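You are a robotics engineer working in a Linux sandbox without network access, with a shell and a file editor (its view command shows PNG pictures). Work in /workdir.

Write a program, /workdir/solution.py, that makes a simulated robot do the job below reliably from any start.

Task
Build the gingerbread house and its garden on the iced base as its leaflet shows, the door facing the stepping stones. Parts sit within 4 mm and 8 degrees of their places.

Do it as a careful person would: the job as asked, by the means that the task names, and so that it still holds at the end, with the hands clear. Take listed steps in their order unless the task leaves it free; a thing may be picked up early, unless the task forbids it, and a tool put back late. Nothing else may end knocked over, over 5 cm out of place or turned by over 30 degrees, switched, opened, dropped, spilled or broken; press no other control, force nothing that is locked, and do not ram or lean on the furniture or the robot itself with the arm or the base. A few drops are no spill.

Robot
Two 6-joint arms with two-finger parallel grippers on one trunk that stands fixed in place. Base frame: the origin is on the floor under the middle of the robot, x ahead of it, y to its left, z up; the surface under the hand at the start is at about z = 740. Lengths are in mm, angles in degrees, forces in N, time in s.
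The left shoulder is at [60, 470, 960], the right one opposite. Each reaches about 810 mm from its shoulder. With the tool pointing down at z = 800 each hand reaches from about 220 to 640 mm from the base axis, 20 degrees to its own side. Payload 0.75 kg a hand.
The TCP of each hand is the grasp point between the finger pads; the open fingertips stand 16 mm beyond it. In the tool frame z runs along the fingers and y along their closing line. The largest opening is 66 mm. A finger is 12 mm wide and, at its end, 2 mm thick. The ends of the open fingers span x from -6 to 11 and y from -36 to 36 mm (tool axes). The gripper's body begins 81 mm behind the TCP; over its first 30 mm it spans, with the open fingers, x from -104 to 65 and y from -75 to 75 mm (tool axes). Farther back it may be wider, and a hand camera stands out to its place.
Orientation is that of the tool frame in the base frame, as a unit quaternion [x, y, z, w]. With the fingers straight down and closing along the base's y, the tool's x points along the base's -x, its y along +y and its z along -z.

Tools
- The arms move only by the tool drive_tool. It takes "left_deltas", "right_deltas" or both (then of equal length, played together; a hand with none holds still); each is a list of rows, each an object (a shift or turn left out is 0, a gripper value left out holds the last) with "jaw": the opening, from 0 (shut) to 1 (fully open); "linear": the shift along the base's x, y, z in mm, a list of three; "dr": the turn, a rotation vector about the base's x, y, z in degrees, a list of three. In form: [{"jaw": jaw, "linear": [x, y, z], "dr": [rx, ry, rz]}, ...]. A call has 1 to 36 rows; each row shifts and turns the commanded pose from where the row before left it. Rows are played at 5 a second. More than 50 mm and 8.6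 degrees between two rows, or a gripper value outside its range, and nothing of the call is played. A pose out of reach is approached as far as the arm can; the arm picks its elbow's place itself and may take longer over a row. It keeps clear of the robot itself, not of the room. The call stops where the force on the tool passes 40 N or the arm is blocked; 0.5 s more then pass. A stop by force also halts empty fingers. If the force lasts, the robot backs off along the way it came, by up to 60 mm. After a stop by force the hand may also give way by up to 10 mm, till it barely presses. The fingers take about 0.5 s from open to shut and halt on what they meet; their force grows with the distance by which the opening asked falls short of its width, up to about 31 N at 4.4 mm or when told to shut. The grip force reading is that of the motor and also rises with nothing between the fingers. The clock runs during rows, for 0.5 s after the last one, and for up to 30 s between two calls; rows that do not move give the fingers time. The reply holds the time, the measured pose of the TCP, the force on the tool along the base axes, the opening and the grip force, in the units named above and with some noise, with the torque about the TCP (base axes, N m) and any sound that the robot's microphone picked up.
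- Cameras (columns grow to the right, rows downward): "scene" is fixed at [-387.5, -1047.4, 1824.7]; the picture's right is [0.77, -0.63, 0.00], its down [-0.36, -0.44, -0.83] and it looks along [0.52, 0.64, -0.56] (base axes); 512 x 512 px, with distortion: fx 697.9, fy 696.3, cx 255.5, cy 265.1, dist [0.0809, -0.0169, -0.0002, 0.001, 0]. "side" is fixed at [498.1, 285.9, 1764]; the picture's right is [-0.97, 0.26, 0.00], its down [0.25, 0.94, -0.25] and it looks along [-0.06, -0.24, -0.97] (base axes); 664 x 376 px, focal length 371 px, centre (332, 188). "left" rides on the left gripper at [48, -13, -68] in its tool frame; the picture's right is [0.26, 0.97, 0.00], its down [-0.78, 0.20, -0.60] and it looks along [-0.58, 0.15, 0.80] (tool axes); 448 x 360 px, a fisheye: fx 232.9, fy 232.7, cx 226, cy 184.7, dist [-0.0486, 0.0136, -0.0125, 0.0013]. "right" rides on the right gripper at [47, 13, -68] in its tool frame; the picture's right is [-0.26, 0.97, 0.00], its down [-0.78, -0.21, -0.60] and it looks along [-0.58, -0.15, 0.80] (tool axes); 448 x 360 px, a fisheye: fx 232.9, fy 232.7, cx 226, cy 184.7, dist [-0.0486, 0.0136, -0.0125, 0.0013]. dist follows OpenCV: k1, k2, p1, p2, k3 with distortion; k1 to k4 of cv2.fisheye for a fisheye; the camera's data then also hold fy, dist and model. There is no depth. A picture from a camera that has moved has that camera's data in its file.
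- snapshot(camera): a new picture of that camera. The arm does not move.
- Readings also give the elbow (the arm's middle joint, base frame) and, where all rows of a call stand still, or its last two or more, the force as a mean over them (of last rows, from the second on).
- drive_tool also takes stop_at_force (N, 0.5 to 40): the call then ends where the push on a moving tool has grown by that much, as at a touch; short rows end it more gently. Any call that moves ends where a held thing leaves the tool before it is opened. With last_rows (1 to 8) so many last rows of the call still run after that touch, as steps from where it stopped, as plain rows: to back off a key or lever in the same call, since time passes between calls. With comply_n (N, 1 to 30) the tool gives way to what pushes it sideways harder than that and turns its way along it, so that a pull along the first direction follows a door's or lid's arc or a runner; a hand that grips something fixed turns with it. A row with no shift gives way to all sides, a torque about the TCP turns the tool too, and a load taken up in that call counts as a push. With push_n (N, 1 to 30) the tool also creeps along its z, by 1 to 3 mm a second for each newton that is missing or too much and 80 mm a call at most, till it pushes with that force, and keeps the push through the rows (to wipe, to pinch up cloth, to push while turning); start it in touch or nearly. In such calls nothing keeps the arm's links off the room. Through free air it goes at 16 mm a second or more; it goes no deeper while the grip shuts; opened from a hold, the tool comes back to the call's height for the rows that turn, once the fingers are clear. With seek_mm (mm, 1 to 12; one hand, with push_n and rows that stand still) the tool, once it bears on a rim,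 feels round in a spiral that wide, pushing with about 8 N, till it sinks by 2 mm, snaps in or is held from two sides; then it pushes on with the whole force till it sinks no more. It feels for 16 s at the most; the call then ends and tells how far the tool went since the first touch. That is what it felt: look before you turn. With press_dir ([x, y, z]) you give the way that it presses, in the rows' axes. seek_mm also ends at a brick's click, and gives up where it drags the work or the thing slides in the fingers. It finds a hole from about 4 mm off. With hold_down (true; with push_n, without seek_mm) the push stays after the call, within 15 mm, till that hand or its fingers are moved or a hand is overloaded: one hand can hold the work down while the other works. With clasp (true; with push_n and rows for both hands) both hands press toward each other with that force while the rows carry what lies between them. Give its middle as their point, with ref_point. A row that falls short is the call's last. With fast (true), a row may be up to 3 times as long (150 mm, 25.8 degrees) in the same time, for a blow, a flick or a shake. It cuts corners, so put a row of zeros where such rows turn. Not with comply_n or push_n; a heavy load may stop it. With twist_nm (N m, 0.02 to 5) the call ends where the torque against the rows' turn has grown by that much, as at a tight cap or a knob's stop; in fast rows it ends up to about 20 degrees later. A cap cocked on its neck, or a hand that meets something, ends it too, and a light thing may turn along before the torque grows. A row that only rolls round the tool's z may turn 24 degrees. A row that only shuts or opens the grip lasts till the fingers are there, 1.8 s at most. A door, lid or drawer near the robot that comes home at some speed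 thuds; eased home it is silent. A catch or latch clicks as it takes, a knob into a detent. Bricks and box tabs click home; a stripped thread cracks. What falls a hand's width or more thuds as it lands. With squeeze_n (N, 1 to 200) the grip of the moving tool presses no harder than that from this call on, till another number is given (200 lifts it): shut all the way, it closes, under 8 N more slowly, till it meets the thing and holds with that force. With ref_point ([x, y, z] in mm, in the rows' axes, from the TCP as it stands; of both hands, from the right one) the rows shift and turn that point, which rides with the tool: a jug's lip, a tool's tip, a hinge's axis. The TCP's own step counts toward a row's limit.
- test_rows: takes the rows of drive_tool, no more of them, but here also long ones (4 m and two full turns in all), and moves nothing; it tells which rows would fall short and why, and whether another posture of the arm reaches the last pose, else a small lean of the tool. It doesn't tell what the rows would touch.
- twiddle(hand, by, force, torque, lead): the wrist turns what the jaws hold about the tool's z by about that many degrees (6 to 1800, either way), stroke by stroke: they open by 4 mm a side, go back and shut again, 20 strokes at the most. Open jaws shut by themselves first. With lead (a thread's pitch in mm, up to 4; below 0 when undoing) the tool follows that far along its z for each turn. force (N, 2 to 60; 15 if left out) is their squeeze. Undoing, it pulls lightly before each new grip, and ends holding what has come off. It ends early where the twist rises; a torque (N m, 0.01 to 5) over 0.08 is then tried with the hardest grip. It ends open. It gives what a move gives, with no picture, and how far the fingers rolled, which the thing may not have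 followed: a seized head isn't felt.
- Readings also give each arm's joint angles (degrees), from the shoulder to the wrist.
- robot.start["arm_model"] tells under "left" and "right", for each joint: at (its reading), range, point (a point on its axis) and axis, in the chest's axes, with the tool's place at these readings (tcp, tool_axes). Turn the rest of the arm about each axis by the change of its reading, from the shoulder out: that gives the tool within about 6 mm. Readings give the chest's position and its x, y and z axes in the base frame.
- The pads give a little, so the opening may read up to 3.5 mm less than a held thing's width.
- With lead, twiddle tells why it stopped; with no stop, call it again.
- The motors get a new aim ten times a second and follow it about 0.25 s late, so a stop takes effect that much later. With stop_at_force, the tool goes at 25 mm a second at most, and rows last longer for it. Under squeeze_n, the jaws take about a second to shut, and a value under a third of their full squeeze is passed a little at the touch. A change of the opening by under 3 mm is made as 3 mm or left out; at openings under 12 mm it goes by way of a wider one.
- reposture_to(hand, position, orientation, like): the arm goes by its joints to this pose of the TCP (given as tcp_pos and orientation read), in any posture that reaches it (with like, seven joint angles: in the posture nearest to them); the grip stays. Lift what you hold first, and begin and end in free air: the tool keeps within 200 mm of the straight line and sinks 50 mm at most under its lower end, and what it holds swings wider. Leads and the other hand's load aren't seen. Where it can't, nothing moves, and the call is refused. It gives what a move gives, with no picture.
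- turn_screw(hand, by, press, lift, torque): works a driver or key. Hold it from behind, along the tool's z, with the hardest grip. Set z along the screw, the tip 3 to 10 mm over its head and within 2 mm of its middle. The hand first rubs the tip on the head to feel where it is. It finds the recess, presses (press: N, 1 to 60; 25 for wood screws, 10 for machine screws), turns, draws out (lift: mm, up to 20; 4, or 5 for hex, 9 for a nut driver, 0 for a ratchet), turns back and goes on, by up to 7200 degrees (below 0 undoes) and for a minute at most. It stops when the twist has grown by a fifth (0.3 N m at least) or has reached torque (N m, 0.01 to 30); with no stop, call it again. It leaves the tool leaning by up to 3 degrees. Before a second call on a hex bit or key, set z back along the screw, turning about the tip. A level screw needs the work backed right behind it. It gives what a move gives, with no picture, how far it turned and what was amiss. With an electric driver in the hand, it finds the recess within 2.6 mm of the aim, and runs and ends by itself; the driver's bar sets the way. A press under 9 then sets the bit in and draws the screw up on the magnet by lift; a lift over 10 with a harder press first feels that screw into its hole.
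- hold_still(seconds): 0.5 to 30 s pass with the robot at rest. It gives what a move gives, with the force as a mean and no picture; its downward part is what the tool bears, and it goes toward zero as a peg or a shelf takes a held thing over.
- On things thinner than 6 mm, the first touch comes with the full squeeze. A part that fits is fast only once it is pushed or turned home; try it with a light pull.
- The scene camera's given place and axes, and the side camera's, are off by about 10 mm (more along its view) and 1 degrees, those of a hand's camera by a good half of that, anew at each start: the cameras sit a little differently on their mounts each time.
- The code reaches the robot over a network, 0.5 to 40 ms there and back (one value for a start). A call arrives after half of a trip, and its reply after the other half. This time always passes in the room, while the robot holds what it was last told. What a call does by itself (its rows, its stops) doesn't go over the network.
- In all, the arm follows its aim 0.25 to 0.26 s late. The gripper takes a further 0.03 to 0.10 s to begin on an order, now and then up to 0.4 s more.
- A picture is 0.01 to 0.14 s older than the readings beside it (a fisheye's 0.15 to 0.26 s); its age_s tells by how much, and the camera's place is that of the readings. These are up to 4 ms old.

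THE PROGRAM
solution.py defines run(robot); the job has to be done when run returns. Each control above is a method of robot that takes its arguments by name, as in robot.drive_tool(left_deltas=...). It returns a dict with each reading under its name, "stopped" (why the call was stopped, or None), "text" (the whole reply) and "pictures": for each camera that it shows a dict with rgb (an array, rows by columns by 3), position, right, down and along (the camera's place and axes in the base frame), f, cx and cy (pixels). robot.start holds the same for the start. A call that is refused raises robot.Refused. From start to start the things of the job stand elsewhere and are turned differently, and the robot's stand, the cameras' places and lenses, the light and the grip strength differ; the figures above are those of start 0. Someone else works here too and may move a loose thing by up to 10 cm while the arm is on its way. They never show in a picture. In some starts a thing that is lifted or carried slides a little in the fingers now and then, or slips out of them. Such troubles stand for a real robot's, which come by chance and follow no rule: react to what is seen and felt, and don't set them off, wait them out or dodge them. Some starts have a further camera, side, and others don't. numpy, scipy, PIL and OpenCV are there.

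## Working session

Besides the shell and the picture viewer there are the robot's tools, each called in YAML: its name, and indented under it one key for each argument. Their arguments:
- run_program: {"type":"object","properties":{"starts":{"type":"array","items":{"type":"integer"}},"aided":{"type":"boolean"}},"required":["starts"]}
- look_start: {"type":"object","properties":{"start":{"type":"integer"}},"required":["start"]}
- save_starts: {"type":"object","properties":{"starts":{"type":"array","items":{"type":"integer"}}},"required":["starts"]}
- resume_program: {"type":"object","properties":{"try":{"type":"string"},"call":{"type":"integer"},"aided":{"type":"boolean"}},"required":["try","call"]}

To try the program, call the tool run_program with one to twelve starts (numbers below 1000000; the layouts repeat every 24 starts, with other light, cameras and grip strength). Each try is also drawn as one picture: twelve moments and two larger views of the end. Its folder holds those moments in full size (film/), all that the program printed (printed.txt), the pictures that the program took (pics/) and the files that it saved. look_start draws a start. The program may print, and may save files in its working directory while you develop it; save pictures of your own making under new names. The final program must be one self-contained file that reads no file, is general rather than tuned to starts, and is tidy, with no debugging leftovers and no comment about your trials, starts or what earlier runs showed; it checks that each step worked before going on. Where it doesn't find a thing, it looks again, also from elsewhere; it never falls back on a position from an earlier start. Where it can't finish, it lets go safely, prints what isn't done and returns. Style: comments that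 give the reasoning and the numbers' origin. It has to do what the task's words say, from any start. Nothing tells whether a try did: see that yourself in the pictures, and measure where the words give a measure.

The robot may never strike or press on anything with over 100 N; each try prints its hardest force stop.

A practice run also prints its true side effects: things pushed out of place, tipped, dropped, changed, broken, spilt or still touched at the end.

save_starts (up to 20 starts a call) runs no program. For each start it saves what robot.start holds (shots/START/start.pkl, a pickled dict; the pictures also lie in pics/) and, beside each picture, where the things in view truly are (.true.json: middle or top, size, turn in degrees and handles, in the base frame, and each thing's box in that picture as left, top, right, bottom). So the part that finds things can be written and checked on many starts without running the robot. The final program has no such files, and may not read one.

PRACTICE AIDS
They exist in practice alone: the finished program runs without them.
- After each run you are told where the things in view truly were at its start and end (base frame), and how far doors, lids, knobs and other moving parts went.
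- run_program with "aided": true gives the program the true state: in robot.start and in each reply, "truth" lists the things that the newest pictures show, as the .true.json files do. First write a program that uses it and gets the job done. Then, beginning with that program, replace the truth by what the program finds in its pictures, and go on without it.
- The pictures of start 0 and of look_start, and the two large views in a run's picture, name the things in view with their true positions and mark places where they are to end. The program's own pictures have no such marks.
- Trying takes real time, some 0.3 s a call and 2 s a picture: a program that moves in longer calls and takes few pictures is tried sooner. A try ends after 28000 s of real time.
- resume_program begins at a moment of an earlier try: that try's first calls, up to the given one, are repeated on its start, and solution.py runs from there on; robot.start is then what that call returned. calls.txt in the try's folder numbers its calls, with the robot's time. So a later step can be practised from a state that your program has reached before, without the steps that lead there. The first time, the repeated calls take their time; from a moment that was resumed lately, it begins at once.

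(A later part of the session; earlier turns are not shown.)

```bash
cd /workdir; cat src/k_plan.py
```

```text
# ---------------------------------------------------------------------------------------------
# Planning: which hand takes a part and how, and where the holders must stand for that
# ---------------------------------------------------------------------------------------------
# Costs are in rough units of risk; an endless cost means that it cannot be done.

BACK = 42.0   # the hand comes and goes along its fingers from this far
HAND_OVER, RELAY = 6.0, 9.0
# The heights over its seat at which a part can catch on something: the rim of a slot or hole,
# the walls' top and the ends of the two notches, the footed tree's tips and the end of its slit,
# the stem's pin. A roof and the candy stick are just laid on.
GATES = {kind: [SLOT_DEPTH] for kind in RESTS}
GATES.update({'window gable': [51, 27.7, 23], 'door gable': [51, 27.7, 23],
              'pointed tree': [57, 29], 'stem': [HOLE_DEPTH], 'lollipop': [HOLE_DEPTH],
              'cap': [8], 'roof': [], 'candy stick': []})
ENTRY = {kind: max(gates, default=5) for kind, gates in GATES.items()}
FOOT = {'wall': 54, 'footed tree': 15, 'fence': 25}   # half the length that goes into a slot


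def strain(arm, tools, rise=25.0):
    """The cost of working at tool poses, by how near the joints come to their limits."""
    costs = np.full(tools.shape[:-2], np.inf)
    steep = tools[..., 2, 2] < -0.4   # any flatter and the wrist would touch the table
    tools = tools[steep]
    slack = np.min([arm.slack(poses) for poses in
                    (tools, tools @ shift(z=-BACK), raised(tools, rise))], axis=0)
    costs[steep] = np.where(slack > 0, 7 * np.exp(-slack / 12) + 2 + 2 * tools[:, 2, 2], np.inf)
    return costs


def crowding(tools, widths, things, clearance=gap_to, least=0.3):
    """The cost of working at tool poses, by how near the slightly opened hand comes to things.

    Fingertips may all but touch what a part lies on; the hand's body keeps 6 mm more, also on
    its way in and out.
    """
    body = np.vstack([BODY + [0, 0, -back, 6] for back in (0, 25, 50)])
    balls = np.concatenate([carried(tools, hand_balls(widths + 7)[..., :-len(BODY), :]),
                            carried(tools, body)], -2)
    gaps = clearance(balls, things) if len(tools) else np.zeros(0)
    return np.where(gaps > least, 4 * np.exp(-gaps / 2.5), np.inf)


def laying_costs(kind):
    """For each grasp: nothing if the part can be laid on the table with it, else a high cost."""
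    tools = GRASPS[kind].around(RESTS[kind][0])
    lowest = carried(tools, hand_balls(GRASPS[kind].widths[:, None] + 7)) @ [0, 0, 1, -1]
    return np.where(((tools[..., 2, 2] < -0.62) & (lowest.min(-1) > -0.5)).any(1), 0.0, 30.0)


LAYING = {kind: laying_costs(kind) for kind in RESTS}


def best_pass(held, width, grasps, costs, able=True):
    """The cheapest grasp for the other hand that keeps clear of a hand at `held` on the part."""
    tools = grasps.around(shift())
    able = able & (angle_between(tools[..., :3, 2], held[:3, 2]) > 55)
    costs = np.where(able, costs[:, None], np.inf)
    giver = carried(held, hand_balls(width + 16))
    giver[-len(BODY):, 3] += 8
    order = np.argsort(costs, axis=None)[:min(np.isfinite(costs).sum(), 600)]
    for batch in np.array_split(order, len(order) // 40 + 1) if len(order) else []:
        rows, columns = np.unravel_index(batch, costs.shape)
        gaps = ball_gaps(carried(tools[rows, columns], hand_balls(grasps.widths[rows] + 16)), giver)
        total = np.where(gaps > 3.5, costs[rows, columns] + 4 * np.exp(-gaps / 5), np.inf)
        if np.isfinite(total.min()):
            row, column = rows[total.argmin()], columns[total.argmin()]
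            return total.min(), tools[row, column], grasps.widths[row]
    return np.inf, None, None


def swept(holder, step):
    """Points on a holder's rim all along a shift."""
    x, y = SOLIDS[holder.kind][0].size[:2]
    rim = along(np.array([(x, -y), (x, y), (-x, y), (-x, -y), (x, -y)]), 12)[0]
    rim = np.vstack([rim, np.transpose(grid((-x, x), (-y, y)))])
    rim = apply(holder.pose, np.insert(rim, 2, 3, axis=1))
    return rim + np.linspace(0, 1, int(norm(step) / 12) + 2)[:, None, None] * step


class Planner(Surveyor):
    def __init__(self, robot):
        super().__init__(robot)
        self.seatings = self.ways_to_seat()

    @staticmethod
    def ways_to_seat():
        """For each part of the leaflet: its grasps, in the base's frame, that the rest leaves free."""
        built, seatings = [Thing('base', shift())], []
        for kind, seat in PARTS:
            grasps = GRASPS[kind]
            tools = grasps.around(seat)
            rows, columns = np.nonzero(tools[..., 2, 2] < -0.55)
            costs = crowding(tools[rows, columns], grasps.widths[rows], built) + grasps.costs[rows]
            keep = np.flatnonzero(costs < costs.min() + 4)
            keep = np.random.default_rng(0).permutation(keep)[:220]   # a sample tells enough
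            seatings.append((rows[keep], tools[rows, columns][keep], costs[keep]))
            built.append(Thing(kind, seat))
        return seatings

    def loose(self, kind):
        return [thing for thing in self.standing() if thing.kind == kind and thing.seat is None]

    def effort(self, arm, tools, widths, but, rise=25.0, least=0.3):
        """The cost for an arm to work at tool poses among all standing things but one."""
        costs = strain(arm, tools, rise)
        able = np.isfinite(costs)
        if able.any():
            forearms = carried(arm.links(arm.solve(tools[able]))[2], FOREARM_BALLS)
            costs[able] += np.where(self.clearance(forearms, self.standing(but)) > 10, 0, np.inf)
            costs[able] += crowding(tools[able], np.broadcast_to(widths, able.shape)[able],
                                    self.standing(but), self.clearance, least)
        return costs

    def offers(self, arm, kind, pose, but=None, rise=25.0, extra=0.0):
        """The costs, by grasp and symmetry, for an arm to hold a part at a pose."""
        grasps = GRASPS[kind]
        costs = np.outer(grasps.costs + extra, np.ones(len(SYMMETRY[kind])))
        rows = np.isfinite(costs[:, 0])
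        costs[rows] += self.effort(arm, grasps.around(pose)[rows], grasps.widths[rows, None], but,
                                   rise)
        return costs

    def seat_costs(self, kind, seat):
        """For each arm, the cost of seating a part with each grasp."""
        return {arm: self.offers(arm, kind, self.base.pose @ seat, rise=ENTRY[kind] + 25).min(1)
                for arm in self.arms}

    def plan_pick(self, things, seat_costs):
        """The cheapest way to get one of these parts on its way: (thing, arm, grasp, width)."""
        best = (np.inf, None)
        for thing, arm in itertools.product(things, self.arms):
            grasps, costs = GRASPS[thing.kind], self.offers(arm, thing.kind, thing.pose, thing)
            tools = grasps.around(shift())[np.arange(len(costs)), costs.argmin(1)]
            costs, passed = costs.min(1), seat_costs[self.other(arm)]
            least = min(each.min() for each in seat_costs.values())
            totals = costs + np.minimum(seat_costs[arm], least + 25 + LAYING[thing.kind])
            for row in np.argsort(costs)[:160] if thing.kind in PLATES else []:
                if costs[row] + HAND_OVER + passed.min() >= min(totals.min(), best[0]):
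                    break
                totals[row] = min(totals[row], costs[row] + HAND_OVER
                                  + best_pass(tools[row], grasps.widths[row], grasps, passed)[0])
            totals += self.whim(len(totals))
            row = totals.argmin()
            if totals[row] < best[0]:
                best = totals[row], (thing, arm, tools[row], grasps.widths[row])
        return best[1]

    def plan_seating(self, arm, pose):
        """The cost of putting the load down at a pose, and the like pose that suits its hold best.

        If the load has slid, the fingertips may land first; it then drops the last 2 mm.
        """
        poses = pose @ SYMMETRY[arm.load.kind]
        tools = poses @ inverse(arm.hold)
        costs = self.effort(arm, tools, arm.width, None, ENTRY[arm.load.kind] + 15, -2.0)
        if norm(pose[:3, 3] - arm.load.pose[:3, 3]) < 80:   # so near, it had best not turn much
            costs += angle_between(poses[:, :3, :2].sum(-1), arm.load.pose[:3, :2].sum(-1)) / 10
        return costs.min(), poses[costs.argmin()]

    def plan_entry(self, arm, pose):
        """The poses by which the load goes down into its seat: for each stage a list of them.

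        A slot leaves 0.6 mm of play to each side, no more than the arm scatters. So a plate goes
        in with one corner first, which needs a true aim only across the slot. It then slides up
        to the slot's end and is set level, guided by the slot.
        """
        foot = FOOT.get(arm.load.kind)
        stages = [[raised(pose, gate - 4)] for gate in GATES[arm.load.kind]]
        if foot:
            shares = np.array([1, -1, 0.5, -0.5, 0.01])   # of a tilt that lifts the far end 8 mm
            sides, tilts = np.sign(shares), shares * np.degrees(np.arcsin(4 / foot))
            inside, at_end = (stages[0][0] @ shift(sides * (foot + gap)) @ turn(1, tilts)
                              @ shift(-sides * foot) for gap in (-2.5, 2))
            costs = self.effort(arm, inside @ inverse(arm.hold), arm.width, None)
            best = np.argmin(np.minimum(costs, 50) - 6 * np.abs(shares))
            stages = [[inside[best]], [at_end[best], stages[0][0] @ shift(2 * sides[best])]]
        return stages + [[raised(pose, -2)]]

    def plan_pass(self, arm, seat_costs, taker_only=False):
        """The other hand's grasp on the load: one that seats it, or else lets it be passed back."""
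        grasps, held, taker = GRASPS[arm.load.kind], inverse(arm.hold), self.other(arm)
        able = True
        if taker_only:   # the load stays where it is
            tools = grasps.around(arm.load.pose)
            able = np.minimum(taker.slack(tools), taker.slack(tools @ shift(z=-BACK - 15))) > 0
        _, tool, width = best_pass(held, arm.width, grasps, seat_costs[taker], able)
        costs = grasps.costs.copy()
        for _ in range(40 if tool is None else 0):
            _, tool, width = best_pass(held, arm.width, grasps, costs, able)
            if tool is None or best_pass(tool, width, grasps, seat_costs[arm])[1] is not None:
                break
            like = angle_between(grasps.around(shift())[..., :3, 2], tool[:3, 2]).min(1) < 5
            costs[like] = np.inf
        if tool is None:
            raise Trouble(f'the {arm.load.kind} cannot be passed on')
        return tool, width

    def plan_meeting(self, arm, grasp, width):
        """Where a hand holds its load out for the other's grasp: low, and not over the house."""
        taker = self.other(arm)
        x, y, z, bearing, tilt, roll = grid((270, 350, 430, 510), span(-180, 180, 90), (880, 940),
                                            span(15, 105, 30), (30, 50, 70, 90), span(0, 330, 30))
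        gives = shift(x, y, z) @ aim(arm.sign * bearing, tilt, roll)
        takes = gives @ arm.hold @ grasp
        slack = np.min([each.slack(poses @ shift(z=-back)) for back in (0, BACK + 15)
                        for each, poses in ((arm, gives), (taker, takes))], axis=0)
        costs = 7 * np.exp(-slack / 12) + (z - 880) / 60
        costs += 3 * (self.base.distance(np.c_[x, y, 0 * z + TABLE + 9], 30) < 30)
        costs += np.abs(arm.solve(gives) - arm.q).max(1) / 90 + self.whim(len(gives))
        for i in np.argsort(np.where(slack > 3, costs, np.inf))[:min((slack > 3).sum(), 400)]:
            giving = arm.balls(arm.solve(gives[i]))
            taking = taker.balls(taker.solve(takes[i] @ shift(z=[0, -BACK - 15])), width + 16)
            forearms = len(FOREARM_BALLS)
            if min(self.clearance(giving, self.standing()),
                   self.clearance(taking, self.standing()).min(),
                   ball_gaps(taking[:, -forearms:], giving).min(),
                   ball_gaps(taking, giving[-forearms:]).min()) > self.ROOMY + 5:
                return gives[i]
        raise Trouble('the hands have nowhere to meet')

    def plan_put_down(self, arm, seat_costs=None, keep_off=()):
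        """A free spot for the load, from where it can be taken to its seat (if costs are given)."""
        load, things = arm.load, self.standing() + list(keep_off)
        rests = [moved(rest, -apply(rest, load.middle) * [1, 1, 0]) for rest in RESTS[load.kind]]
        x, y = grid(span(210, 700, 25), span(self.right_end + 30, self.left_end - 30, 25))
        spots = np.c_[x, y, 0 * x + TABLE + 8]
        spots = spots[np.all([thing.distance(spots) > 35 for thing in things], axis=0)]
        takers = [each for each in self.arms if seat_costs and np.isfinite(seat_costs[each]).any()]
        far = {each: norm(spots - each.shoulder) for each in self.arms}
        remote = np.maximum(far[arm], np.min([far[each] for each in takers or [arm]], axis=0))
        offers = []
        for spot, rest in itertools.product(
                spots[np.argsort(np.abs(remote - 520) + 30 * self.whim(len(spots)))], rests):
            poses = flat(*spot[:2], span(0, 330, 30)) @ rest
            balls = carried(poses, PART_BALLS[load.kind])
            x, y = balls[..., 0], balls[..., 1]
            inside = ((x > 195) & (y > self.right_end + 15) & (y < self.left_end - 20)).all(1)
            for pose in poses[inside & (gap_to(balls, things) > 26)]:
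                cost, pose = self.plan_seating(arm, pose)
                if np.isfinite(cost) and takers:
                    cost += min(self.offers(each, load.kind, pose, extra=seat_costs[each]).min()
                                for each in takers)
                if np.isfinite(cost):
                    offers.append((cost + 30 * (rest is not rests[0]), pose))
            if len(offers) > 40:
                break
        if not offers:
            raise Trouble(f'no free spot for the {load.kind}')
        return min(offers, key=lambda offer: offer[0])[1]

    def riders(self, holder):
        """The things that stand in or lie on a holder."""
        return [thing for thing in self.standing(holder) if thing.kind in RESTS
                and holder.distance(np.r_[thing.centre[:2], TABLE + 9][None], 1)[0] <= 0
                and thing.centre[2] > TABLE + 18]

    def in_the_way(self, holder, step, others):
        """The things that a holder would come too near on a shift."""
        rim, hits = swept(holder, step), []
        for thing in others:
            gaps = thing.distance(np.vstack([rim, rim + 11 * Z]), 30).min(1)
            if gaps.min() < (min(14.0, gaps[0] - 1.5) if thing.kind not in RESTS else 22.0):
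                hits.append(thing)
        return hits

    def plan_site(self, holder, costs_at, keep_off=()):
        """The best shift for a holder, and the loose things that must first leave its way."""
        x, y = grid(span(-300, 60, 20), span(-160, 160, 20))
        steps = np.c_[x, y, 0 * x]
        others = self.standing(holder, *self.riders(holder)) + list(keep_off)
        near, right, _ = swept(holder, 0 * Z)[0].min(0)
        # It stays clear of the robot's platform, of the table's end and of the work on the left.
        steps = steps[(x >= min(205 - near, 0)) & (y >= min(self.right_end - right, 0))
                      & (y <= max(self.left_end - 110 - holder.centre[1], 0))]
        hits = [self.in_the_way(holder, step, others) if norm(step) else [] for step in steps]
        able = [i for i, hit in enumerate(hits) if all(thing.kind in RESTS for thing in hit)]
        costs = costs_at(shift(*steps[able].T) @ holder.pose) + [
            RELAY * len(hits[i]) + norm(steps[i]) / 40 + 5 * (norm(steps[i]) > 0) for i in able]
        return steps[able[costs.argmin()]], hits[able[costs.argmin()]]

    def rack_costs(self):
        """Gives the cost, for poses of the rack, of taking its plates out. Any miss costs 100."""
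        ways = []
        for thing in self.riders(self.rack):
            costs = np.repeat(GRASPS[thing.kind].costs, len(SYMMETRY[thing.kind]))
            tools = GRASPS[thing.kind].around(thing.pose).reshape(-1, 4, 4)
            widths = np.repeat(GRASPS[thing.kind].widths, len(SYMMETRY[thing.kind]))
            steep = tools[:, 2, 2] < -0.6
            costs = costs[steep] + crowding(tools[steep], widths[steep], [self.rack])
            ways.append(inverse(self.rack.pose) @ tools[steep][costs < costs.min() + 1.5])
        return lambda poses: sum(
            np.minimum(strain(self.arms[0], poses[:, None] @ tools).min(1), 100) for tools in ways)

    def base_costs(self):
        """Gives the cost, for poses of the base, of building the rest. Any miss costs 100."""
        done = [thing.seat for thing in self.things if thing.seat is not None]
        jobs, left = [], {kind: itertools.cycle(self.loose(kind) or [None]) for kind in RESTS}
        for (kind, seat), seating in zip(PARTS, self.seatings):
            if not any(norm(seat[:3, 3] - other[:3, 3]) < 1 for other in done):
                thing = next(left[kind])
                picks = [strain(arm, GRASPS[kind].around(thing.pose)).min(1) if thing else
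                         np.zeros(len(GRASPS[kind].costs)) for arm in self.arms]
                detour = min(np.min(picks), 7) + (HAND_OVER if kind in PLATES else RELAY + 6)
                jobs.append((ENTRY[kind] + 25, seating, np.minimum(picks, detour)))

        def costs_at(poses):
            total = np.zeros(len(poses))
            for rise, (rows, tools, costs), picks in jobs:
                tools = poses[:, None] @ tools
                room = self.clearance(carried(tools, BODY[[0, 6, 9, 12]]), []) > 8
                total += np.min([np.where(room, strain(arm, tools, rise) + costs + pick[rows], 100)
                                 for arm, pick in zip(self.arms, picks)], axis=(0, 2)).clip(0, 100)
            return total
        return costs_at

    def plan_drag(self, holder, step):
        """The arm, and the pose in a free slot, with which to drag a holder by a step."""
        slots = SLOTS if holder is self.base else [(x, 0, 8.2, 186) for x in RACK_SLOTS]
        top = SOLIDS[holder.kind][-1].half[-1, 1]
        tools = []
        for x, y, length, width in slots:
            reach = max(length, width) / 2 - 13
            place, tilt, roll = grid(np.linspace(-reach, reach, int(reach / 5) + 1),
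                                     span(-45, 45, 15), (0, 180))
            tools.append(flat(x, y, 90 * (width > length), top) @ shift(place) @ aim(0, tilt, roll))
        tools = holder.pose @ np.vstack(tools)
        # Pulled off its middle, a holder swings round; pushed from behind, it swerves.
        lever = (tools[:, :3, 3] - holder.centre) @ np.transpose([unit(step), np.cross(Z, unit(step))])
        costs = np.abs(lever[:, 1]) / 6 + np.maximum(-lever[:, 0], 0) / 12
        tools, others = tools @ fingertips(), self.standing(holder)
        costs += crowding(raised(tools, -3), np.zeros(len(tools)), others, self.clearance)
        costs += crowding(moved(tools, step), np.zeros(len(tools)),
                          self.standing(holder, *self.riders(holder)), self.clearance)
        costs = np.array([costs + strain(arm, tools) + strain(arm, moved(tools, step))
                          + self.whim(len(tools)) for arm in self.arms])
        if not np.isfinite(costs.min()):
            raise Trouble(f'no slot of the {holder.kind} is in reach')
        side, best = np.unravel_index(costs.argmin(), costs.shape)
        return self.arms[side], tools[best]
```

```bash
cd /workdir; cat src/l_handle.py src/m_build.py
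```

```text
# ---------------------------------------------------------------------------------------------
# Handling
# ---------------------------------------------------------------------------------------------

def across(tool, rise=0.7, weight=0.12):
    """A wish for Bench.post: to see what a hand holds from where its own camera cannot."""
    sides = unit(np.outer([1, -1], tool[:3, 1]) + rise * Z)
    return lambda ways, _: weight * angle_between(ways[:, None], sides).min(1)


def misfit(thing, pose):
    """How far a part is from a pose: mm at its middle, and degrees. A round part may spin."""
    angle = norm(difference(thing.pose, pose)[3:])
    if SOLIDS[thing.kind][0].thick is None:
        angle = angle_between(thing.pose[:3, 2], pose[:3, 2])
    return norm(thing.centre - apply(pose, thing.middle)), angle


class Handler(Planner):
    """Single actions. Each checks its outcome and raises Trouble if that is not as meant."""

    def opening(self, tool, width, things):
        """The widest handy opening that keeps the fingers off the neighbours."""
        gaps = np.minimum(width + np.array([26, 20, 15, 11, 7]), OPEN)
        room = self.clearance(carried(tool, hand_balls(gaps)), things)
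        return gaps[np.argmax(room >= min(room[-1] - 0.5, 5))]

    def close_on(self, arm, thing, grasp, width):
        """Go in along the fingers and shut them."""
        tool, gap = thing.pose @ grasp, arm.gap
        for back, pace, within in ((BACK - 6, 10, 2.5), (14, 8, 1.8), (0, 5, 1.4)):
            arm.glide(tool @ shift(z=-back), pace)
            arm.settle(tool @ shift(z=-back), within)
        arm.grip(0, SQUEEZE[thing.kind])
        if not arm.holds(width):
            arm.grip(gap)
            arm.glide(tool @ shift(z=-BACK))
            thing.lost = True
            raise Trouble(f'the {thing.kind} was missed')
        arm.load, arm.hold, arm.grasp, arm.width = thing, inverse(grasp), grasp, width
        thing.seat = None

    def let_go(self, arm, gap=None):
        """Take the tension out of the arm, open, and back off along the fingers."""
        gap = gap or self.opening(arm.pose, arm.width, self.standing())
        arm.follow(arm.q[None], free=False)
        arm.load = None
        arm.grip(gap)
        arm.glide(arm.pose @ shift(z=-BACK - 8), 7)

    def pick(self, thing, arm, grasp, width, trust):
        """Take a part up, unless a last look speaks against its pose and that is not trusted."""
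        tool = thing.pose @ grasp
        self.travel(arm, tool @ shift(z=-BACK), self.opening(tool, width, self.standing(thing)))
        fit = self.fit(thing.kind, thing.pose, [self.snap(arm)], [thing], 0.5)
        if fit.match > 0.4 and misfit(thing, fit.pose)[0] < 5:
            thing.pose = fit.pose
        elif fit.count > 15 and not trust:
            return False
        self.close_on(arm, thing, grasp, width)
        arm.glide(raised(arm.pose, 24), 6)
        self.gauge(arm, [self.snap(arm)])
        return True

    def gauge(self, arm, views):
        """Measure how the load sits in the hand. It can slide and turn between the pads."""
        kind, pads, fits = arm.load.kind, shift(TIP_X, 0, 8), []
        slip = difference(pads, arm.hold @ arm.grasp @ pads)
        spread = np.array([2, 1, 2, 3, 4, 3])
        if kind in ('candy stick', 'stem') or kind in PLATES and arm.width < 8:
            # Its faces lie flush with the pads, whatever earlier pictures have made of it.
            slip, spread = slip * [1, 0, 1, 0, 1, 0], np.array([2, 0.8, 2, 0.9, 3, 0.9])
        guess = arm.pose @ pads @ nudge(slip) @ inverse(arm.grasp @ pads)
        for loose in (1, 2, 4):
            fits.append(Fit(kind, guess, views, spread * [loose, 1, loose, 1, loose, 1],
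                            self.standing(), arm.pose @ pads))
            if fits[-1].match > 0.65:
                break
        fit = max(fits, key=lambda fit: fit.match - 0.04 * fits.index(fit))
        if fit.match > 0.4:
            arm.hold, arm.load.pose = inverse(arm.pose) @ fit.pose, fit.pose
        return fit.match > 0.4

    def hand_over(self, giver, seat_costs):
        taker, thing = self.other(giver), giver.load
        self.travel(giver, self.plan_meeting(giver, *self.plan_pass(giver, seat_costs)))
        views = [self.snap(giver)]
        with contextlib.suppress(Trouble):
            views.append(self.look(thing.centre, [taker], (170, 220, 280, 350), across(giver.pose, 0),
                                   [thing], shoo=False))
        self.gauge(giver, views)
        grasp, width = self.plan_pass(giver, seat_costs, taker_only=True)
        self.travel(taker, thing.pose @ grasp @ shift(z=-BACK - 15), width + 16, shoo=False)
        self.close_on(taker, thing, grasp, width)
        self.let_go(giver, giver.width + 16)
        taker.check_load()

    def put_down(self, arm, pose):
        thing = arm.load
        self.travel(arm, raised(pose @ inverse(arm.hold), 25))
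        self.gauge(arm, [self.snap(arm)])
        arm.glide(raised(pose @ inverse(arm.hold), 5), 6)
        arm.glide(raised(pose @ inverse(arm.hold), -1.5), 3, free=False)
        self.let_go(arm)
        thing.pose = pose

    def sight_base(self, views):
        """Follow the base if it has moved; then take each view's own error out by it."""
        loads = [arm.load for arm in self.arms if arm.load]
        fit = self.fit('base', self.base.pose, views, [self.base])
        if fit.match < 0.4 and fit.count > 30:
            raise Trouble('the base is no longer where it was')
        if fit.count > 30:
            self.place_base(flat(*fit.pose[:2, 3], yaw_of(fit.pose), self.base.pose[2, 3]))
        for view in views:
            fit = Fit('base', self.base.pose, [view], [0.7, 0.7, 0.7, 0.15, 0.15, 0.15],
                      self.standing(self.base) + loads)
            view.pose = self.base.pose @ inverse(fit.pose) @ view.pose

    def watch(self, arm, watchers):
        """Bring the base's pose and the load's up to date, from the same pictures."""
        views = [self.snap(each) for each in watchers]
        self.sight_base(views)
        self.gauge(arm, views)

    def lower(self, arm, seat, watchers, stray):
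        """One try at bringing the load down into its seat. Where it catches, it bears only with
        what 4 mm of the soft arm give, some 3 N, and the pictures show that it has stayed behind.
        """
        load, pose = arm.load, self.base.pose @ seat
        stages = inverse(self.base.pose), self.plan_entry(arm, moved(pose, stray))
        stages = [stages[0] @ np.array(poses) for poses in stages[1]]
        feet = load.middle + np.outer([1, -1], FOOT.get(load.kind, 0) * X)
        feet -= load.size[2] * Z * bool(GATES[load.kind])

        def tool(place, height=0):
            return raised(self.base.pose @ place, height) @ inverse(arm.hold)

        # A move down through free air tells the friction for the last bit, which goes the same way.
        arm.glide(tool(stages[0][0], 16), 5)
        arm.glide(tool(stages[0][0], 7), 4)
        arm.settle(tool(stages[0][0], 7), 1.3)
        for places in stages:
            for place in places:
                arm.glide(tool(place), 5 if ENTRY[load.kind] > 20 else 3, free=False)
            self.watch(arm, watchers)
            heights, aims = (apply(each, feet)[:, 2] for each in (load.pose, self.base.pose @ place))
            behind = (heights - aims)[aims < aims.min() + 1].max()
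            if behind > (4.5 if places is stages[-1] else 2.4):
                return False
        off, angle = misfit(load, self.base.pose @ seat)
        return off < 3.5 and angle < 6

    def seat(self, arm, seat):
        """Build the load in at its seat on the base, and return pictures of it.

        If the load turns out to sit wrong in the hand for that, it is kept and there are none.
        """
        thing, helper, entry = arm.load, self.other(arm), ENTRY[arm.load.kind]

        def suits(most=180.0):
            nonlocal seat
            cost, pose = self.plan_seating(arm, self.base.pose @ seat)
            seat = inverse(self.base.pose) @ pose
            return np.isfinite(cost) and norm(difference(thing.pose, pose)[3:]) <= most

        def tool(height):
            return raised(self.base.pose @ seat @ inverse(arm.hold), height)

        # First from above all that is built, in case the base was moved meanwhile.
        suits()
        top = max(each.centre[2] + 50 for each in [self.base, *self.riders(self.base)])
        self.travel(arm, arm.lifted(tool(0), max(top - (self.base.pose @ seat)[2, 3], entry + 25)))
        self.watch(arm, [arm])
        if not suits():
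            return []
        self.travel(arm, tool(entry + 14))
        first = self.plan_entry(arm, self.base.pose @ seat)[0][0] @ inverse(arm.hold)
        arm.claim = arm.solve(np.array([first, tool(0), tool(0) @ shift(z=-BACK)]))
        target = apply(self.base.pose @ seat, PART_BALLS[thing.kind][:, :3]) + entry * Z
        wish = from_side(tool(0)[:3] @ arm.hold[:, 2], 0.1) if thing.kind == 'roof' else across(tool(0))
        watchers = [arm]
        try:
            with contextlib.suppress(Trouble):
                watchers.append(self.post(target, [helper], wish=wish, but=[thing], shoo=False))
            self.watch(arm, watchers)
            for catches in range(12):
                if not suits(25):
                    return []
                # The pictures may mislead by some tenths of a millimetre: the aim spirals outward.
                stray = 0.35 * np.sqrt(catches) * turn(2, 137.5 * catches)[:3, 0]
                if self.lower(arm, seat, watchers, stray):
                    self.let_go(arm)
                    thing.seat, thing.pose = seat, self.base.pose @ seat
                    return [self.snap(each) for each in watchers]
                arm.glide(raised(arm.pose, entry + 12 - (arm.pose - tool(0))[2, 3]), 5, free=False)
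            raise Trouble(f'the {thing.kind} does not go in')
        finally:
            arm.claim = None

    def drag(self, holder, step):
        """Wedge the shut fingertips into a free slot and draw the holder along with them."""
        arm, tool = self.plan_drag(holder, step)
        self.travel(arm, tool @ shift(z=-BACK), 0)
        fit = self.fit(holder.kind, holder.pose, [self.snap(arm)], [holder], 0.5)
        if fit.match < 0.3:
            raise Trouble(f'the {holder.kind} is no longer where it was')
        tool = fit.pose @ inverse(holder.pose) @ tool
        arm.glide(raised(tool, 9))
        arm.settle(raised(tool, 9), 1.2)
        arm.glide(raised(tool, -9), 4, free=False)   # the tips wedge some 5 mm deep, under about 5 N
        start, lead = arm.pose, np.zeros(3)
        if start[2, 3] < tool[2, 3] - 1:
            for share in [*np.linspace(0, 1, int(norm(step) / 20) + 2)[1:], 1, 1]:
                goal = moved(tool, share * step)
                arm.play([arm.order_for(arm.solve(raised(moved(goal, lead), -12)))])
                # The soft arm trails by some 25 mm; the order leads it by as much.
                lead = np.clip(lead + 0.5 * (goal - arm.pose)[:3, 3] * [1, 1, 0], -40, 40)
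        self.shift_holder(holder, moved(holder.pose, (arm.pose - start)[:3, 3] * [1, 1, 0]))
        arm.follow(arm.q[None], free=False)
        arm.glide(raised(arm.pose, 30), 6)

    def shift_holder(self, holder, pose):
        for thing in self.riders(holder):
            thing.pose = pose @ inverse(holder.pose) @ thing.pose
        holder.pose = pose


# ---------------------------------------------------------------------------------------------
# The job
# ---------------------------------------------------------------------------------------------

# What rests on a part of each kind. While that is built in, the part cannot be set right.
BEARS = {'wall': ('window gable', 'door gable'), 'window gable': ('roof',), 'door gable': ('roof',),
         'roof': ('candy stick',), 'footed tree': ('pointed tree',), 'stem': ('cap',)}


def sits(thing, pose):
    """Whether a part is as near its place as the task asks, 4 mm and 8 degrees.

    What is to take another part must stand more upright than that. A lollipop's ball swings out
    as far as the hole lets it lean, and the candy stick sinks some 2 mm from where it is let go.
    """
    off, angle = misfit(thing, pose)
    if thing.kind in ('wall', 'footed tree'):
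        return off < 3.5 and angle < 4
    return off < (4.5 if thing.kind in ('lollipop', 'candy stick') else 3.5) and angle < 8


class Builder(Handler):
    def __init__(self, robot):
        super().__init__(robot)
        self.rack_place = None   # where the rack stood at first
        self.arranged = False    # base and rack stand within reach
        self.doubtful = False    # something may have moved unseen

    def todo(self):
        """The places on the leaflet that are still empty, in its order."""
        done = [thing.seat for thing in self.things if thing.seat is not None]
        return [(kind, seat) for kind, seat in PARTS if not any(
            norm(seat[:3, 3] - other[:3, 3]) < 1 for other in done)]

    def go_home(self):
        for arm in sorted(self.arms, key=lambda arm: -abs(arm.pose[1, 3])):
            with contextlib.suppress(Trouble):
                self.send_home(arm)

    def prepare(self):
        self.go_home()
        self.calibrate(4)
        self.survey()
        self.rack_place, self.doubtful = Thing('rack', self.rack.pose), bool(self.missing)

    def take_stock(self):
        """After a mishap: look the table over, follow the holders, and find what is lost."""
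        self.go_home()
        self.missing += [thing.kind for thing in self.things if thing.lost]
        self.things = [thing for thing in self.things if not thing.lost]
        self.floor = TABLE + 125
        try:
            views = self.overview()
            for holder in [thing for thing in self.things if thing.kind in HOLDERS]:
                self.follow(holder, views)
        finally:
            self.floor = TABLE
        self.find_missing(views)
        for kind, seat in self.todo():   # a part may have slipped right into its place
            for thing in self.loose(kind):
                for like in seat @ SYMMETRY[kind]:
                    if sits(thing, self.base.pose @ like):
                        thing.seat = like
        self.doubtful = False

    def follow(self, holder, views):
        """If a holder has been moved, find it; what it carries has gone along."""
        fit = self.fit(holder.kind, holder.pose, views, [holder])
        if fit.match < 0.5:
            find = {'base': self.find_base, 'rack': self.find_rack, 'block': self.find_block}
            with contextlib.suppress(Trouble):
                found = find[holder.kind](views, [holder, *self.riders(holder)])
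                fit = found if found.match > fit.match + 0.15 else fit
        if norm(fit.thing.centre - holder.centre) > 4 and fit.match > 0.3:
            yaw = yaw_of(fit.pose)
            yaw += 180 * (holder is self.rack and abs(wrap(yaw - yaw_of(holder.pose))) > 90)
            self.shift_holder(holder, flat(*fit.pose[:2, 3], yaw, holder.pose[2, 3]))
            self.arranged = False

    def inspect(self, thing):
        """A close look at a part, to bring its pose up to date."""
        wish = across(thing.pose, 1.0) if thing.kind in PLATES else from_side(Z)
        view = self.look(apply(thing.pose, PART_BALLS[thing.kind][:, :3]), wish=wish, but=[thing])
        fit = self.refit(thing.kind, thing.pose, [view], [thing])
        if fit.match < 0.47:
            thing.lost = True
            raise Trouble(f'the {thing.kind} is no longer where it was')
        thing.pose = fit.pose

    def take(self, things, seat_costs=None):
        """Pick up the handiest of these parts; returns the arm that holds it."""
        seat_costs = seat_costs or dict.fromkeys(self.arms, LAYING[things[0].kind])
        plan, doubted = self.plan_pick(things, seat_costs), None
        for _ in range(3):
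            if plan:
                self.inspect(plan[0])
                plan = self.plan_pick(plan[:1], seat_costs)
            if not plan:
                break
            if self.pick(*plan, trust=doubted is not None and misfit(plan[0], doubted)[0] < 3):
                return plan[1]
            doubted = plan[0].pose
        raise Trouble(f'no {things[0].kind} can be reached')

    def arrange(self):
        """The arms are too short for the kit as it is laid out: draw rack and base nearer."""
        for holder, costs in ((self.rack, self.rack_costs), (self.base, self.base_costs)):
            for _ in range(8):
                step, hits = self.plan_site(holder, costs(), [self.rack_place] * (holder is self.base))
                if not norm(step):
                    break
                if hits:
                    lane = [Thing(holder.kind, moved(holder.pose, share * step))
                            for share in (0.5, 1, 1.15)]
                    arm = self.take(hits[:1])
                    self.put_down(arm, self.plan_put_down(arm, None, lane))
                    continue
                self.drag(holder, step)
                self.find_holder(holder)
        self.arranged = True

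    def find_holder(self, holder):
        if holder is self.base:
            self.calibration.base_moved()
            self.calibrate(3)
        else:
            views = [self.look(apply(holder.pose, [x, 0, 30]), distances=(220, 260, 300))
                     for x in (-60, 60)]
            self.shift_holder(holder, self.fit(holder.kind, holder.pose, views, [holder], 2).pose)

    def verify(self, thing, views):
        """See that a built-in part is at its seat, or else count it as loose again."""
        pose = self.base.pose @ thing.seat
        spots, fits = apply(pose, PART_BALLS[thing.kind][:, :3]), []
        for side in (None, pose[:3, 1], -pose[:3, 1], pose[:3, 0]):
            if side is not None:
                with contextlib.suppress(Trouble):
                    views = views[-1:] + [self.look(spots, wish=from_side(side + Z), but=[thing])]
            self.sight_base(views)
            pose = self.base.pose @ thing.seat
            for loose in (0.7, 2.5):
                fits.append(self.fit(thing.kind, pose, views, [thing], loose))
                if fits[-1].match > 0.45 and sits(fits[-1].thing, pose):
                    return
        fit = max(fits, key=lambda fit: fit.match)
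        if fit.count > 25 and not any(other.seat is not None and other.kind in BEARS.get(thing.kind, ())
                                      and norm(other.centre - thing.centre) < 70
                                      for other in self.things):
            thing.pose, thing.seat, thing.lost = fit.pose, None, fit.match < 0.45
            raise Trouble(f'the {thing.kind} is not at its place')

    def build_in(self, kind, seat):
        """One step toward getting a part to this seat."""
        arm = next((arm for arm in self.arms if arm.load), None)
        strays = [thing for thing in self.riders(self.base) if thing.seat is None]
        if arm and arm.load.kind != kind:
            self.put_down(arm, self.plan_put_down(arm))
            return
        seat_costs = self.seat_costs(kind, seat)
        if arm and np.isfinite(self.plan_seating(arm, self.base.pose @ seat)[0]):
            thing, views = arm.load, self.seat(arm, seat)
            if views:
                self.verify(thing, views)
        elif arm and kind in PLATES:
            self.hand_over(arm, seat_costs)
        elif arm:
            self.put_down(arm, self.plan_put_down(arm, seat_costs))
        elif strays and strays[0].kind != kind:
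            self.take(strays[:1])
        elif self.loose(kind):
            self.take(strays[:1] or self.loose(kind), seat_costs)
        else:
            raise Trouble(f'no {kind} can be found')

    def step(self):
        """Do the next thing that needs doing; returns whether all is done."""
        if not self.rack_place:
            self.prepare()
        elif self.doubtful:
            self.take_stock()
        elif not self.arranged and not any(arm.load for arm in self.arms):
            self.arrange()
        elif self.todo():
            self.build_in(*self.todo()[0])
        else:
            self.put_rack_back()
            self.go_home()
            return True
        return False

    def put_rack_back(self):
        for _ in range(3):
            step = (self.rack_place.centre - self.rack.centre) * [1, 1, 0]
            if norm(step) > 20:
                self.drag(self.rack, step)
                self.find_holder(self.rack)

    def work(self):
        """Go on till all is done, or till many steps in a row have built nothing in."""
        idle, least = 0, len(PARTS)
        while idle < 24:
            try:
                if self.step():
                    return
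            except Trouble as trouble:
                print(f'Looking again: {trouble}.')
                self.doubtful, self.setbacks = True, self.setbacks + 1
            idle += 1
            if len(self.todo()) < least:
                idle, least, self.setbacks = 0, len(self.todo()), 0
```

```bash
cd /workdir; cat tmp/dbg.py tmp/e16.py tmp/s1.py tmp/nt.sh tmp/ed.py tmp/data.py
```

```text
# ---- development only ----
import pickle, time, traceback, os
np.set_printoptions(precision=2,suppress=True,linewidth=170)
NOTE=open('note.txt','w'); T0=time.time(); VIEWS=[]; MOVES=[]; NOW={'t':0,'calls':0,'wait':0}
def say(*a): print('[%4.0f %4.0f %3d]'%(time.time()-T0,NOW['t'],len(VIEWS)),*a,file=NOTE,flush=True)
class Spy:
    def __init__(s,r): s.r=r; s.start=r.start; s.Refused=r.Refused
    def __getattr__(s,n):
        def f(**kw):
            t=time.time(); r=getattr(s.r,n)(**kw); NOW['wait']+=time.time()-t; NOW['calls']+=1; NOW['t']=r.get('t',NOW['t']); NOW['last']=r
            if r.get('stopped'): say('STOP',r['stopped'])
            return r
        return f
def wrap_method(cls,name):
    def deco(g):
        f=getattr(cls,name); setattr(cls,name,lambda s,*a,**k:g(f,s,*a,**k))
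    return deco
@wrap_method(Bench,'snap')
def _(f,s,arm):
    v=f(s,arm); v.index=len(VIEWS); r=NOW['last']; p=r['pictures'][arm.name]
    VIEWS.append(dict(pic={**p,'rgb':cv2.imencode('.png',p['rgb'])[1]},pose=v.pose,hands=v.hands,balance=v.balance,arm=arm.name,reading=arm.reading,zero=arm.zero,mount=arm.mount,truth=r.get('truth'),
        things=[(t.kind,t.pose.copy(),t.seat is not None,any(a.load is t for a in s.arms)) for t in s.things],call=NOW['calls'],t=NOW['t']))
    return v
@wrap_method(Arm,'follow')
def _(f,s,path,*a,**k):
    q0=s.q; f(s,path,*a,**k); MOVES.append((s.name,q0,path[-1],s.q,s.trim.copy(),np.diff(np.vstack([q0,path]),axis=0)[-1],len(path)))
def finish():
    pickle.dump(dict(views=VIEWS,moves=MOVES),open('log.pkl','wb')); say('end; waited %.0f cpu %.0f calls %d'%(NOW['wait'],time.process_time(),NOW['calls']))
def trace(cls,name,show=lambda s,a,r:''):
    @wrap_method(cls,name)
    def _(f,s,*a,**k):
        try: r=f(s,*a,**k)
        except Trouble as e:
            if not hasattr(e,'told'): e.told=1; say(name,'TROUBLE',e,[(x.name,x.lineno) for x in traceback.extract_tb(e.__traceback__) if x.name not in('_','<lambda>')])
            raise
        t=show(s,a,r)
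        if t is not None: say(name,t)
        return r
def tinfo(t): return '%s %s'%(t.kind,t.centre.round())
trace(Handler,'pick',lambda s,a,r:'%s %s %s tilt %.0f gap %.1f slack %.0f'%(r,tinfo(a[0]),a[1].name,angle_between(a[1].pose[:3,2],-Z),a[1].gap,a[1].slack(a[1].pose)))
trace(Handler,'hand_over',lambda s,a,r:'%s'%s.other(a[0]).pose[:3,3].round()); trace(Handler,'put_down',lambda s,a,r:a[1][:3,3].round()); trace(Handler,'drag',lambda s,a,r:'%s %s'%(tinfo(a[0]),a[1]))
trace(Builder,'find_holder',lambda s,a,r:'%s %.0f'%(tinfo(a[0]),yaw_of(a[0].pose)))
LASTFIT=[]
@wrap_method(Fit,'__init__')
def _(f,s,*a,**k): f(s,*a,**k); LASTFIT.append(s); del LASTFIT[:-12]
def finfo(f): return 'm%.2f n%d %s'%(f.match,f.count,f.step.round(1))
@wrap_method(Handler,'gauge')
def _(f,s,arm,views):
    LASTFIT.clear(); r=f(s,arm,views); b=max(LASTFIT,key=lambda x:x.match-.03*LASTFIT.index(x))
    say('  gauge v%d'%len(views),'try%d'%LASTFIT.index(b),finfo(b),('AT %s'%difference(np.eye(4),inverse(s.base.pose@LOW[0])@arm.load.pose).round(1)) if LOW else ''); return r
trace(Handler,'sight_base',lambda s,a,r:None if min(f.match for f in LASTFIT[-1-len(a[0]):])>.7 and max(norm(f.step[:3]) for f in LASTFIT[-1-len(a[0]):])<2 else ' | '.join('m%.2f n%d %s'%(f.match,f.count,f.step[:3].round(1)) for f in LASTFIT[-1-len(a[0]):]))
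trace(Builder,'inspect',lambda s,a,r:tinfo(a[0])+finfo(LASTFIT[-1]))
trace(Builder,'verify',lambda s,a,r:'SEATED '+tinfo(a[0])+finfo(LASTFIT[-1]))
trace(Builder,'follow',lambda s,a,r:tinfo(a[0])+finfo(LASTFIT[-1]))
trace(Builder,'take_stock',lambda s,a,r:'missing %s'%s.missing)
trace(Builder,'prepare',lambda s,a,r:'missing %s %s'%(s.missing,[tinfo(t) for t in s.things if t.kind not in PLATES]))
trace(Builder,'step',lambda s,a,r:None)
@wrap_method(Handler,'close_on')
def _(f,s,arm,thing,grasp,width):
    say('  pregrasp',finfo(LASTFIT[-1]))
    try: f(s,arm,thing,grasp,width)
    finally: say('  closed %.1f/%.0f force %.1f'%(arm.gap,width,NOW['last'][arm.name+'_grip_force']),difference(np.eye(4),inverse(thing.pose@grasp)@arm.pose).round(1))
LOW=[]
@wrap_method(Handler,'lower')
def _(f,s,arm,seat,*a):
    LOW.append(seat); say('lower',arm.load.kind,arm.name,'tilt %.0f slack %.0f'%(angle_between(arm.pose[:3,2],-Z),arm.slack(arm.pose))); B[:]=[s]
    try: return f(s,arm,seat,*a)
    finally: LOW.clear()
B=[]
@wrap_method(Arm,'glide')
def _(f,s,goal,*a,**k):
    f(s,goal,*a,**k)
    if LOW:
        P=inverse(B[0].base.pose@LOW[0]); say('    aim',(P@goal@s.hold)[:3,3].round(1),'err',difference(P@goal@s.hold,P@s.load.pose).round(1))
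@wrap_method(Surveyor,'confirm')
def _(f,s,fit):
    r=f(s,fit); say('confirm',fit.thing.kind,fit.thing.centre.round(),round(fit.match,2),r and round(r.match,2)); return r
SKIP=[]; LIMIT=[1e9]
@wrap_method(Builder,'todo')
def _(f,s): return [p for p in f(s) if p[0] not in SKIP]
@wrap_method(Builder,'step')
def _(f,s):
    if NOW['t']>LIMIT[0]: raise KeyError('time')
    pickle.dump(dict(views=VIEWS,moves=MOVES),open('log.pkl','wb'))
    return f(s)
def layout(robot):
    b=[t for t in robot.start['truth'] if 'base' in t['name']][0]['centre']
    return min(BASES,key=lambda k:norm(np.array(BASES[k])-b[:2]))
HOUSE=['wall','window gable','door gable','roof','candy stick']; GARDEN=[k for k in RESTS if k not in HOUSE]
def run(robot):
    setup(robot); b=Builder(Spy(robot))
    try: b.work(); say('TODO',[k for k,_ in b.todo()])
    except Exception: say(traceback.format_exc()); b.snap(b.arms[0])
    finish()
BASES={0: (505, 56), 1: (556, 67), 2: (472, 41), 3: (449, 77), 4: (506, 42), 5: (544, 73), 6: (509, 30), 7: (552, -20), 8: (552, -70), 9: (447, -7), 10: (509, -70), 11: (556, -12), 12: (566, 28), 13: (527, -49), 14: (538, 37), 15: (531, -86), 16: (632, -109), 17: (537, 42), 18: (535, -165), 19: (536, -48), 20: (538, -41), 21: (538, 41), 22: (539, 89), 23: (563, -21)}
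def setup(robot):
    LIMIT[0]=3000
    SKIP[:]=[]
#!/bin/bash
# nt.sh RUN_startK from to : condensed note
grep -v '\]     aim' /workdir/runs/$1/note.txt | awk -v a=${2:-0} -v b=${3:-9999} '{l=$0; sub(/^\[ */,"",l); split(l,f,/[ \]]+/); if(f[3]>=a&&f[3]<=b) print}' | sed -E 's/^\[ *[0-9]+ +([0-9]+) +([0-9]+)\]/\1 v\2/; s/ +/ /g; s/\[ /[/g; s/ \]/]/g; s/\.( |\])/\1/g' | cut -c1-${W:-170}
def sub(p,a,b,n=1):
    p='/workdir/src/'+p; s=open(p).read(); assert a in s,(p,a); open(p,'w').write(s.replace(a,b) if n==0 else s.replace(a,b,n))
def between(p,a,b,new):
    "replace from the start of a up to the start of b (b=None: to the end)"
    p='/workdir/src/'+p; s=open(p).read(); i=s.index(a); j=len(s) if b is None else s.index(b,i+1); open(p,'w').write(s[:i]+new+s[j:])
from vt1 import *
def load(path):
    L=pickle.load(open(path if path.endswith('.pkl') else f'/workdir/runs/{path}/log.pkl','rb')); out=[]
    for d in L['views']:
        p={**d['pic'],'rgb':cv2.imdecode(d['pic']['rgb'],1)}
        v=View(p,d['pose'],d['hands']); v.balance=d['balance']; v.d=d; out.append(v)
    return out,L
def label(im,t):
    im=np.ascontiguousarray(im); cv2.putText(im,str(t),(4,14),0,.5,(0,255,255),1,cv2.LINE_AA); return im
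def bgr(v): return np.uint8(v.rgb[...,::-1])
NAMES={'iced base':'base','side wall':'wall','footed tree half':'footed tree','pointed tree half':'pointed tree','door gable':'door gable','window gable':'window gable','chocolate fence':'fence','lollipop':'lollipop','roof panel':'roof'}
def true_things(tr,G=np.eye(4)):
    out=[]
    for t in tr:
        k=NAMES[t['name']]; th=Thing(k,np.eye(4)); th.raw=t
        th.pose=G@flat(*t['centre'][:2],t['yaw'],t['centre'][2])@shift(*-th.middle); out.append(th)
    return out
def start_truth(k):
    import glob
    best={}
    for f in glob.glob(f'/workdir/shots/{k%24}/pics/*.true.json'):
        T=json.load(open(f))['things']
        if len(T)>len(best): best=T
    return best
def scene(run,k):
    V,L=load(f'{run}_start{k}'); tr=start_truth(k); mine=[t for t in V[-1].d['things'] if t[0]=='base'][0][1]
    G=mine@inverse(true_things(tr)[0].pose); return V,true_things(tr,G),G
def recal(V):
    "early views get the final calibration"
    for v in V:
        last=[w for w in V if w.d['arm']==v.d['arm']][-1].d
        v.pose=Chain(v.d['arm']).forward(v.d['reading']+last['zero'])@last['mount']; v.balance=last['balance']
def mosaic(views,level=TABLE,cell=1.6,others=(),f=lambda v:v.rgb[...,::-1]):
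    xs,ys=span(150,860,cell),span(-600,560,cell)
    ground=np.stack(np.broadcast_arrays(xs[::-1,None],ys[::-1],level),-1); tot=1e-9; acc=0
    for v in views:
        c=ground[::4,::4]; w=((v.eye[2]-level)*250/norm(c-v.eye)**2)**4*v.shows(c.reshape(-1,3),others).reshape(c.shape[:2])
        w,px=(cv2.warpAffine(np.float32(a),np.eye(2,3)*4,ground.shape[1::-1],borderMode=cv2.BORDER_REPLICATE) for a in (w,v.project(c)))
        w=w**2; tot=tot+w[...,None]; acc=acc+w[...,None]*sample(np.ascontiguousarray(f(v)),px)
    return np.uint8(acc/tot)
STEM={k:(860-2*(y-356*(k//3)),560-2*(x-581*(k%3))) for k,(x,y) in enumerate([(441,189),(883,237),(1419,286),(406,459),(1010,438),(1560,603),(285,986),(1045,823),(1614,964),(452,1331),(1016,1172),(1578,1318)])}
def zoom(v,im,P,r=20,k=4):
    p=v.project(np.array([P],float))[0]; return cv2.resize(cv2.getRectSubPix(im,(2*r,2*r),(float(p[0]),float(p[1]))),None,fx=k,fy=k,interpolation=cv2.INTER_NEAREST)
 CAL.pkl world is shifted (-4,-3,-.6) from truth (gauge), otherwise the constant-offset model holds globally.
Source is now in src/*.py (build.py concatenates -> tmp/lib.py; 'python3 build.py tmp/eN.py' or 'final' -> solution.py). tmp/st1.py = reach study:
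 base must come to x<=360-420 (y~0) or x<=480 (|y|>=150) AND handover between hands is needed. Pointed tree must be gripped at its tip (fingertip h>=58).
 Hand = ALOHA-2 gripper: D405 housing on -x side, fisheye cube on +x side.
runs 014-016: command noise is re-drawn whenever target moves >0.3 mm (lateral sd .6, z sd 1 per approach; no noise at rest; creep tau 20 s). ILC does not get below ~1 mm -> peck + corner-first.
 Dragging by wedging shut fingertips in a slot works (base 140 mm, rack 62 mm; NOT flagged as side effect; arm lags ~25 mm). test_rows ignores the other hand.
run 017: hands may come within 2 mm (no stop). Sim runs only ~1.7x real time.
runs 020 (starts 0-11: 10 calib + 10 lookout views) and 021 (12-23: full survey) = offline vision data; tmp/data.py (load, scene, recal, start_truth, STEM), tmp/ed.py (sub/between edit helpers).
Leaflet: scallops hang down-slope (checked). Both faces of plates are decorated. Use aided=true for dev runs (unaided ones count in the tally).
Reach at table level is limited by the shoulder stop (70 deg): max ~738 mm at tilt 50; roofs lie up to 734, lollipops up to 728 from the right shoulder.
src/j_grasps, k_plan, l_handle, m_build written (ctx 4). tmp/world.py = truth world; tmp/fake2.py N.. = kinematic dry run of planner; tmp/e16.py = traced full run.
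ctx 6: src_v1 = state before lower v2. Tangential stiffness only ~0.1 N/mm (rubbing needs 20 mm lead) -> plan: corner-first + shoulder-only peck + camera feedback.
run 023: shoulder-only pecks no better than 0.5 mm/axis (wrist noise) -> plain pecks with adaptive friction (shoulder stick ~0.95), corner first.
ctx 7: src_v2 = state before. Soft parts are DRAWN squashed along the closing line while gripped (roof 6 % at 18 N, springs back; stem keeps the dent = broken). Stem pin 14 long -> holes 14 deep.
```

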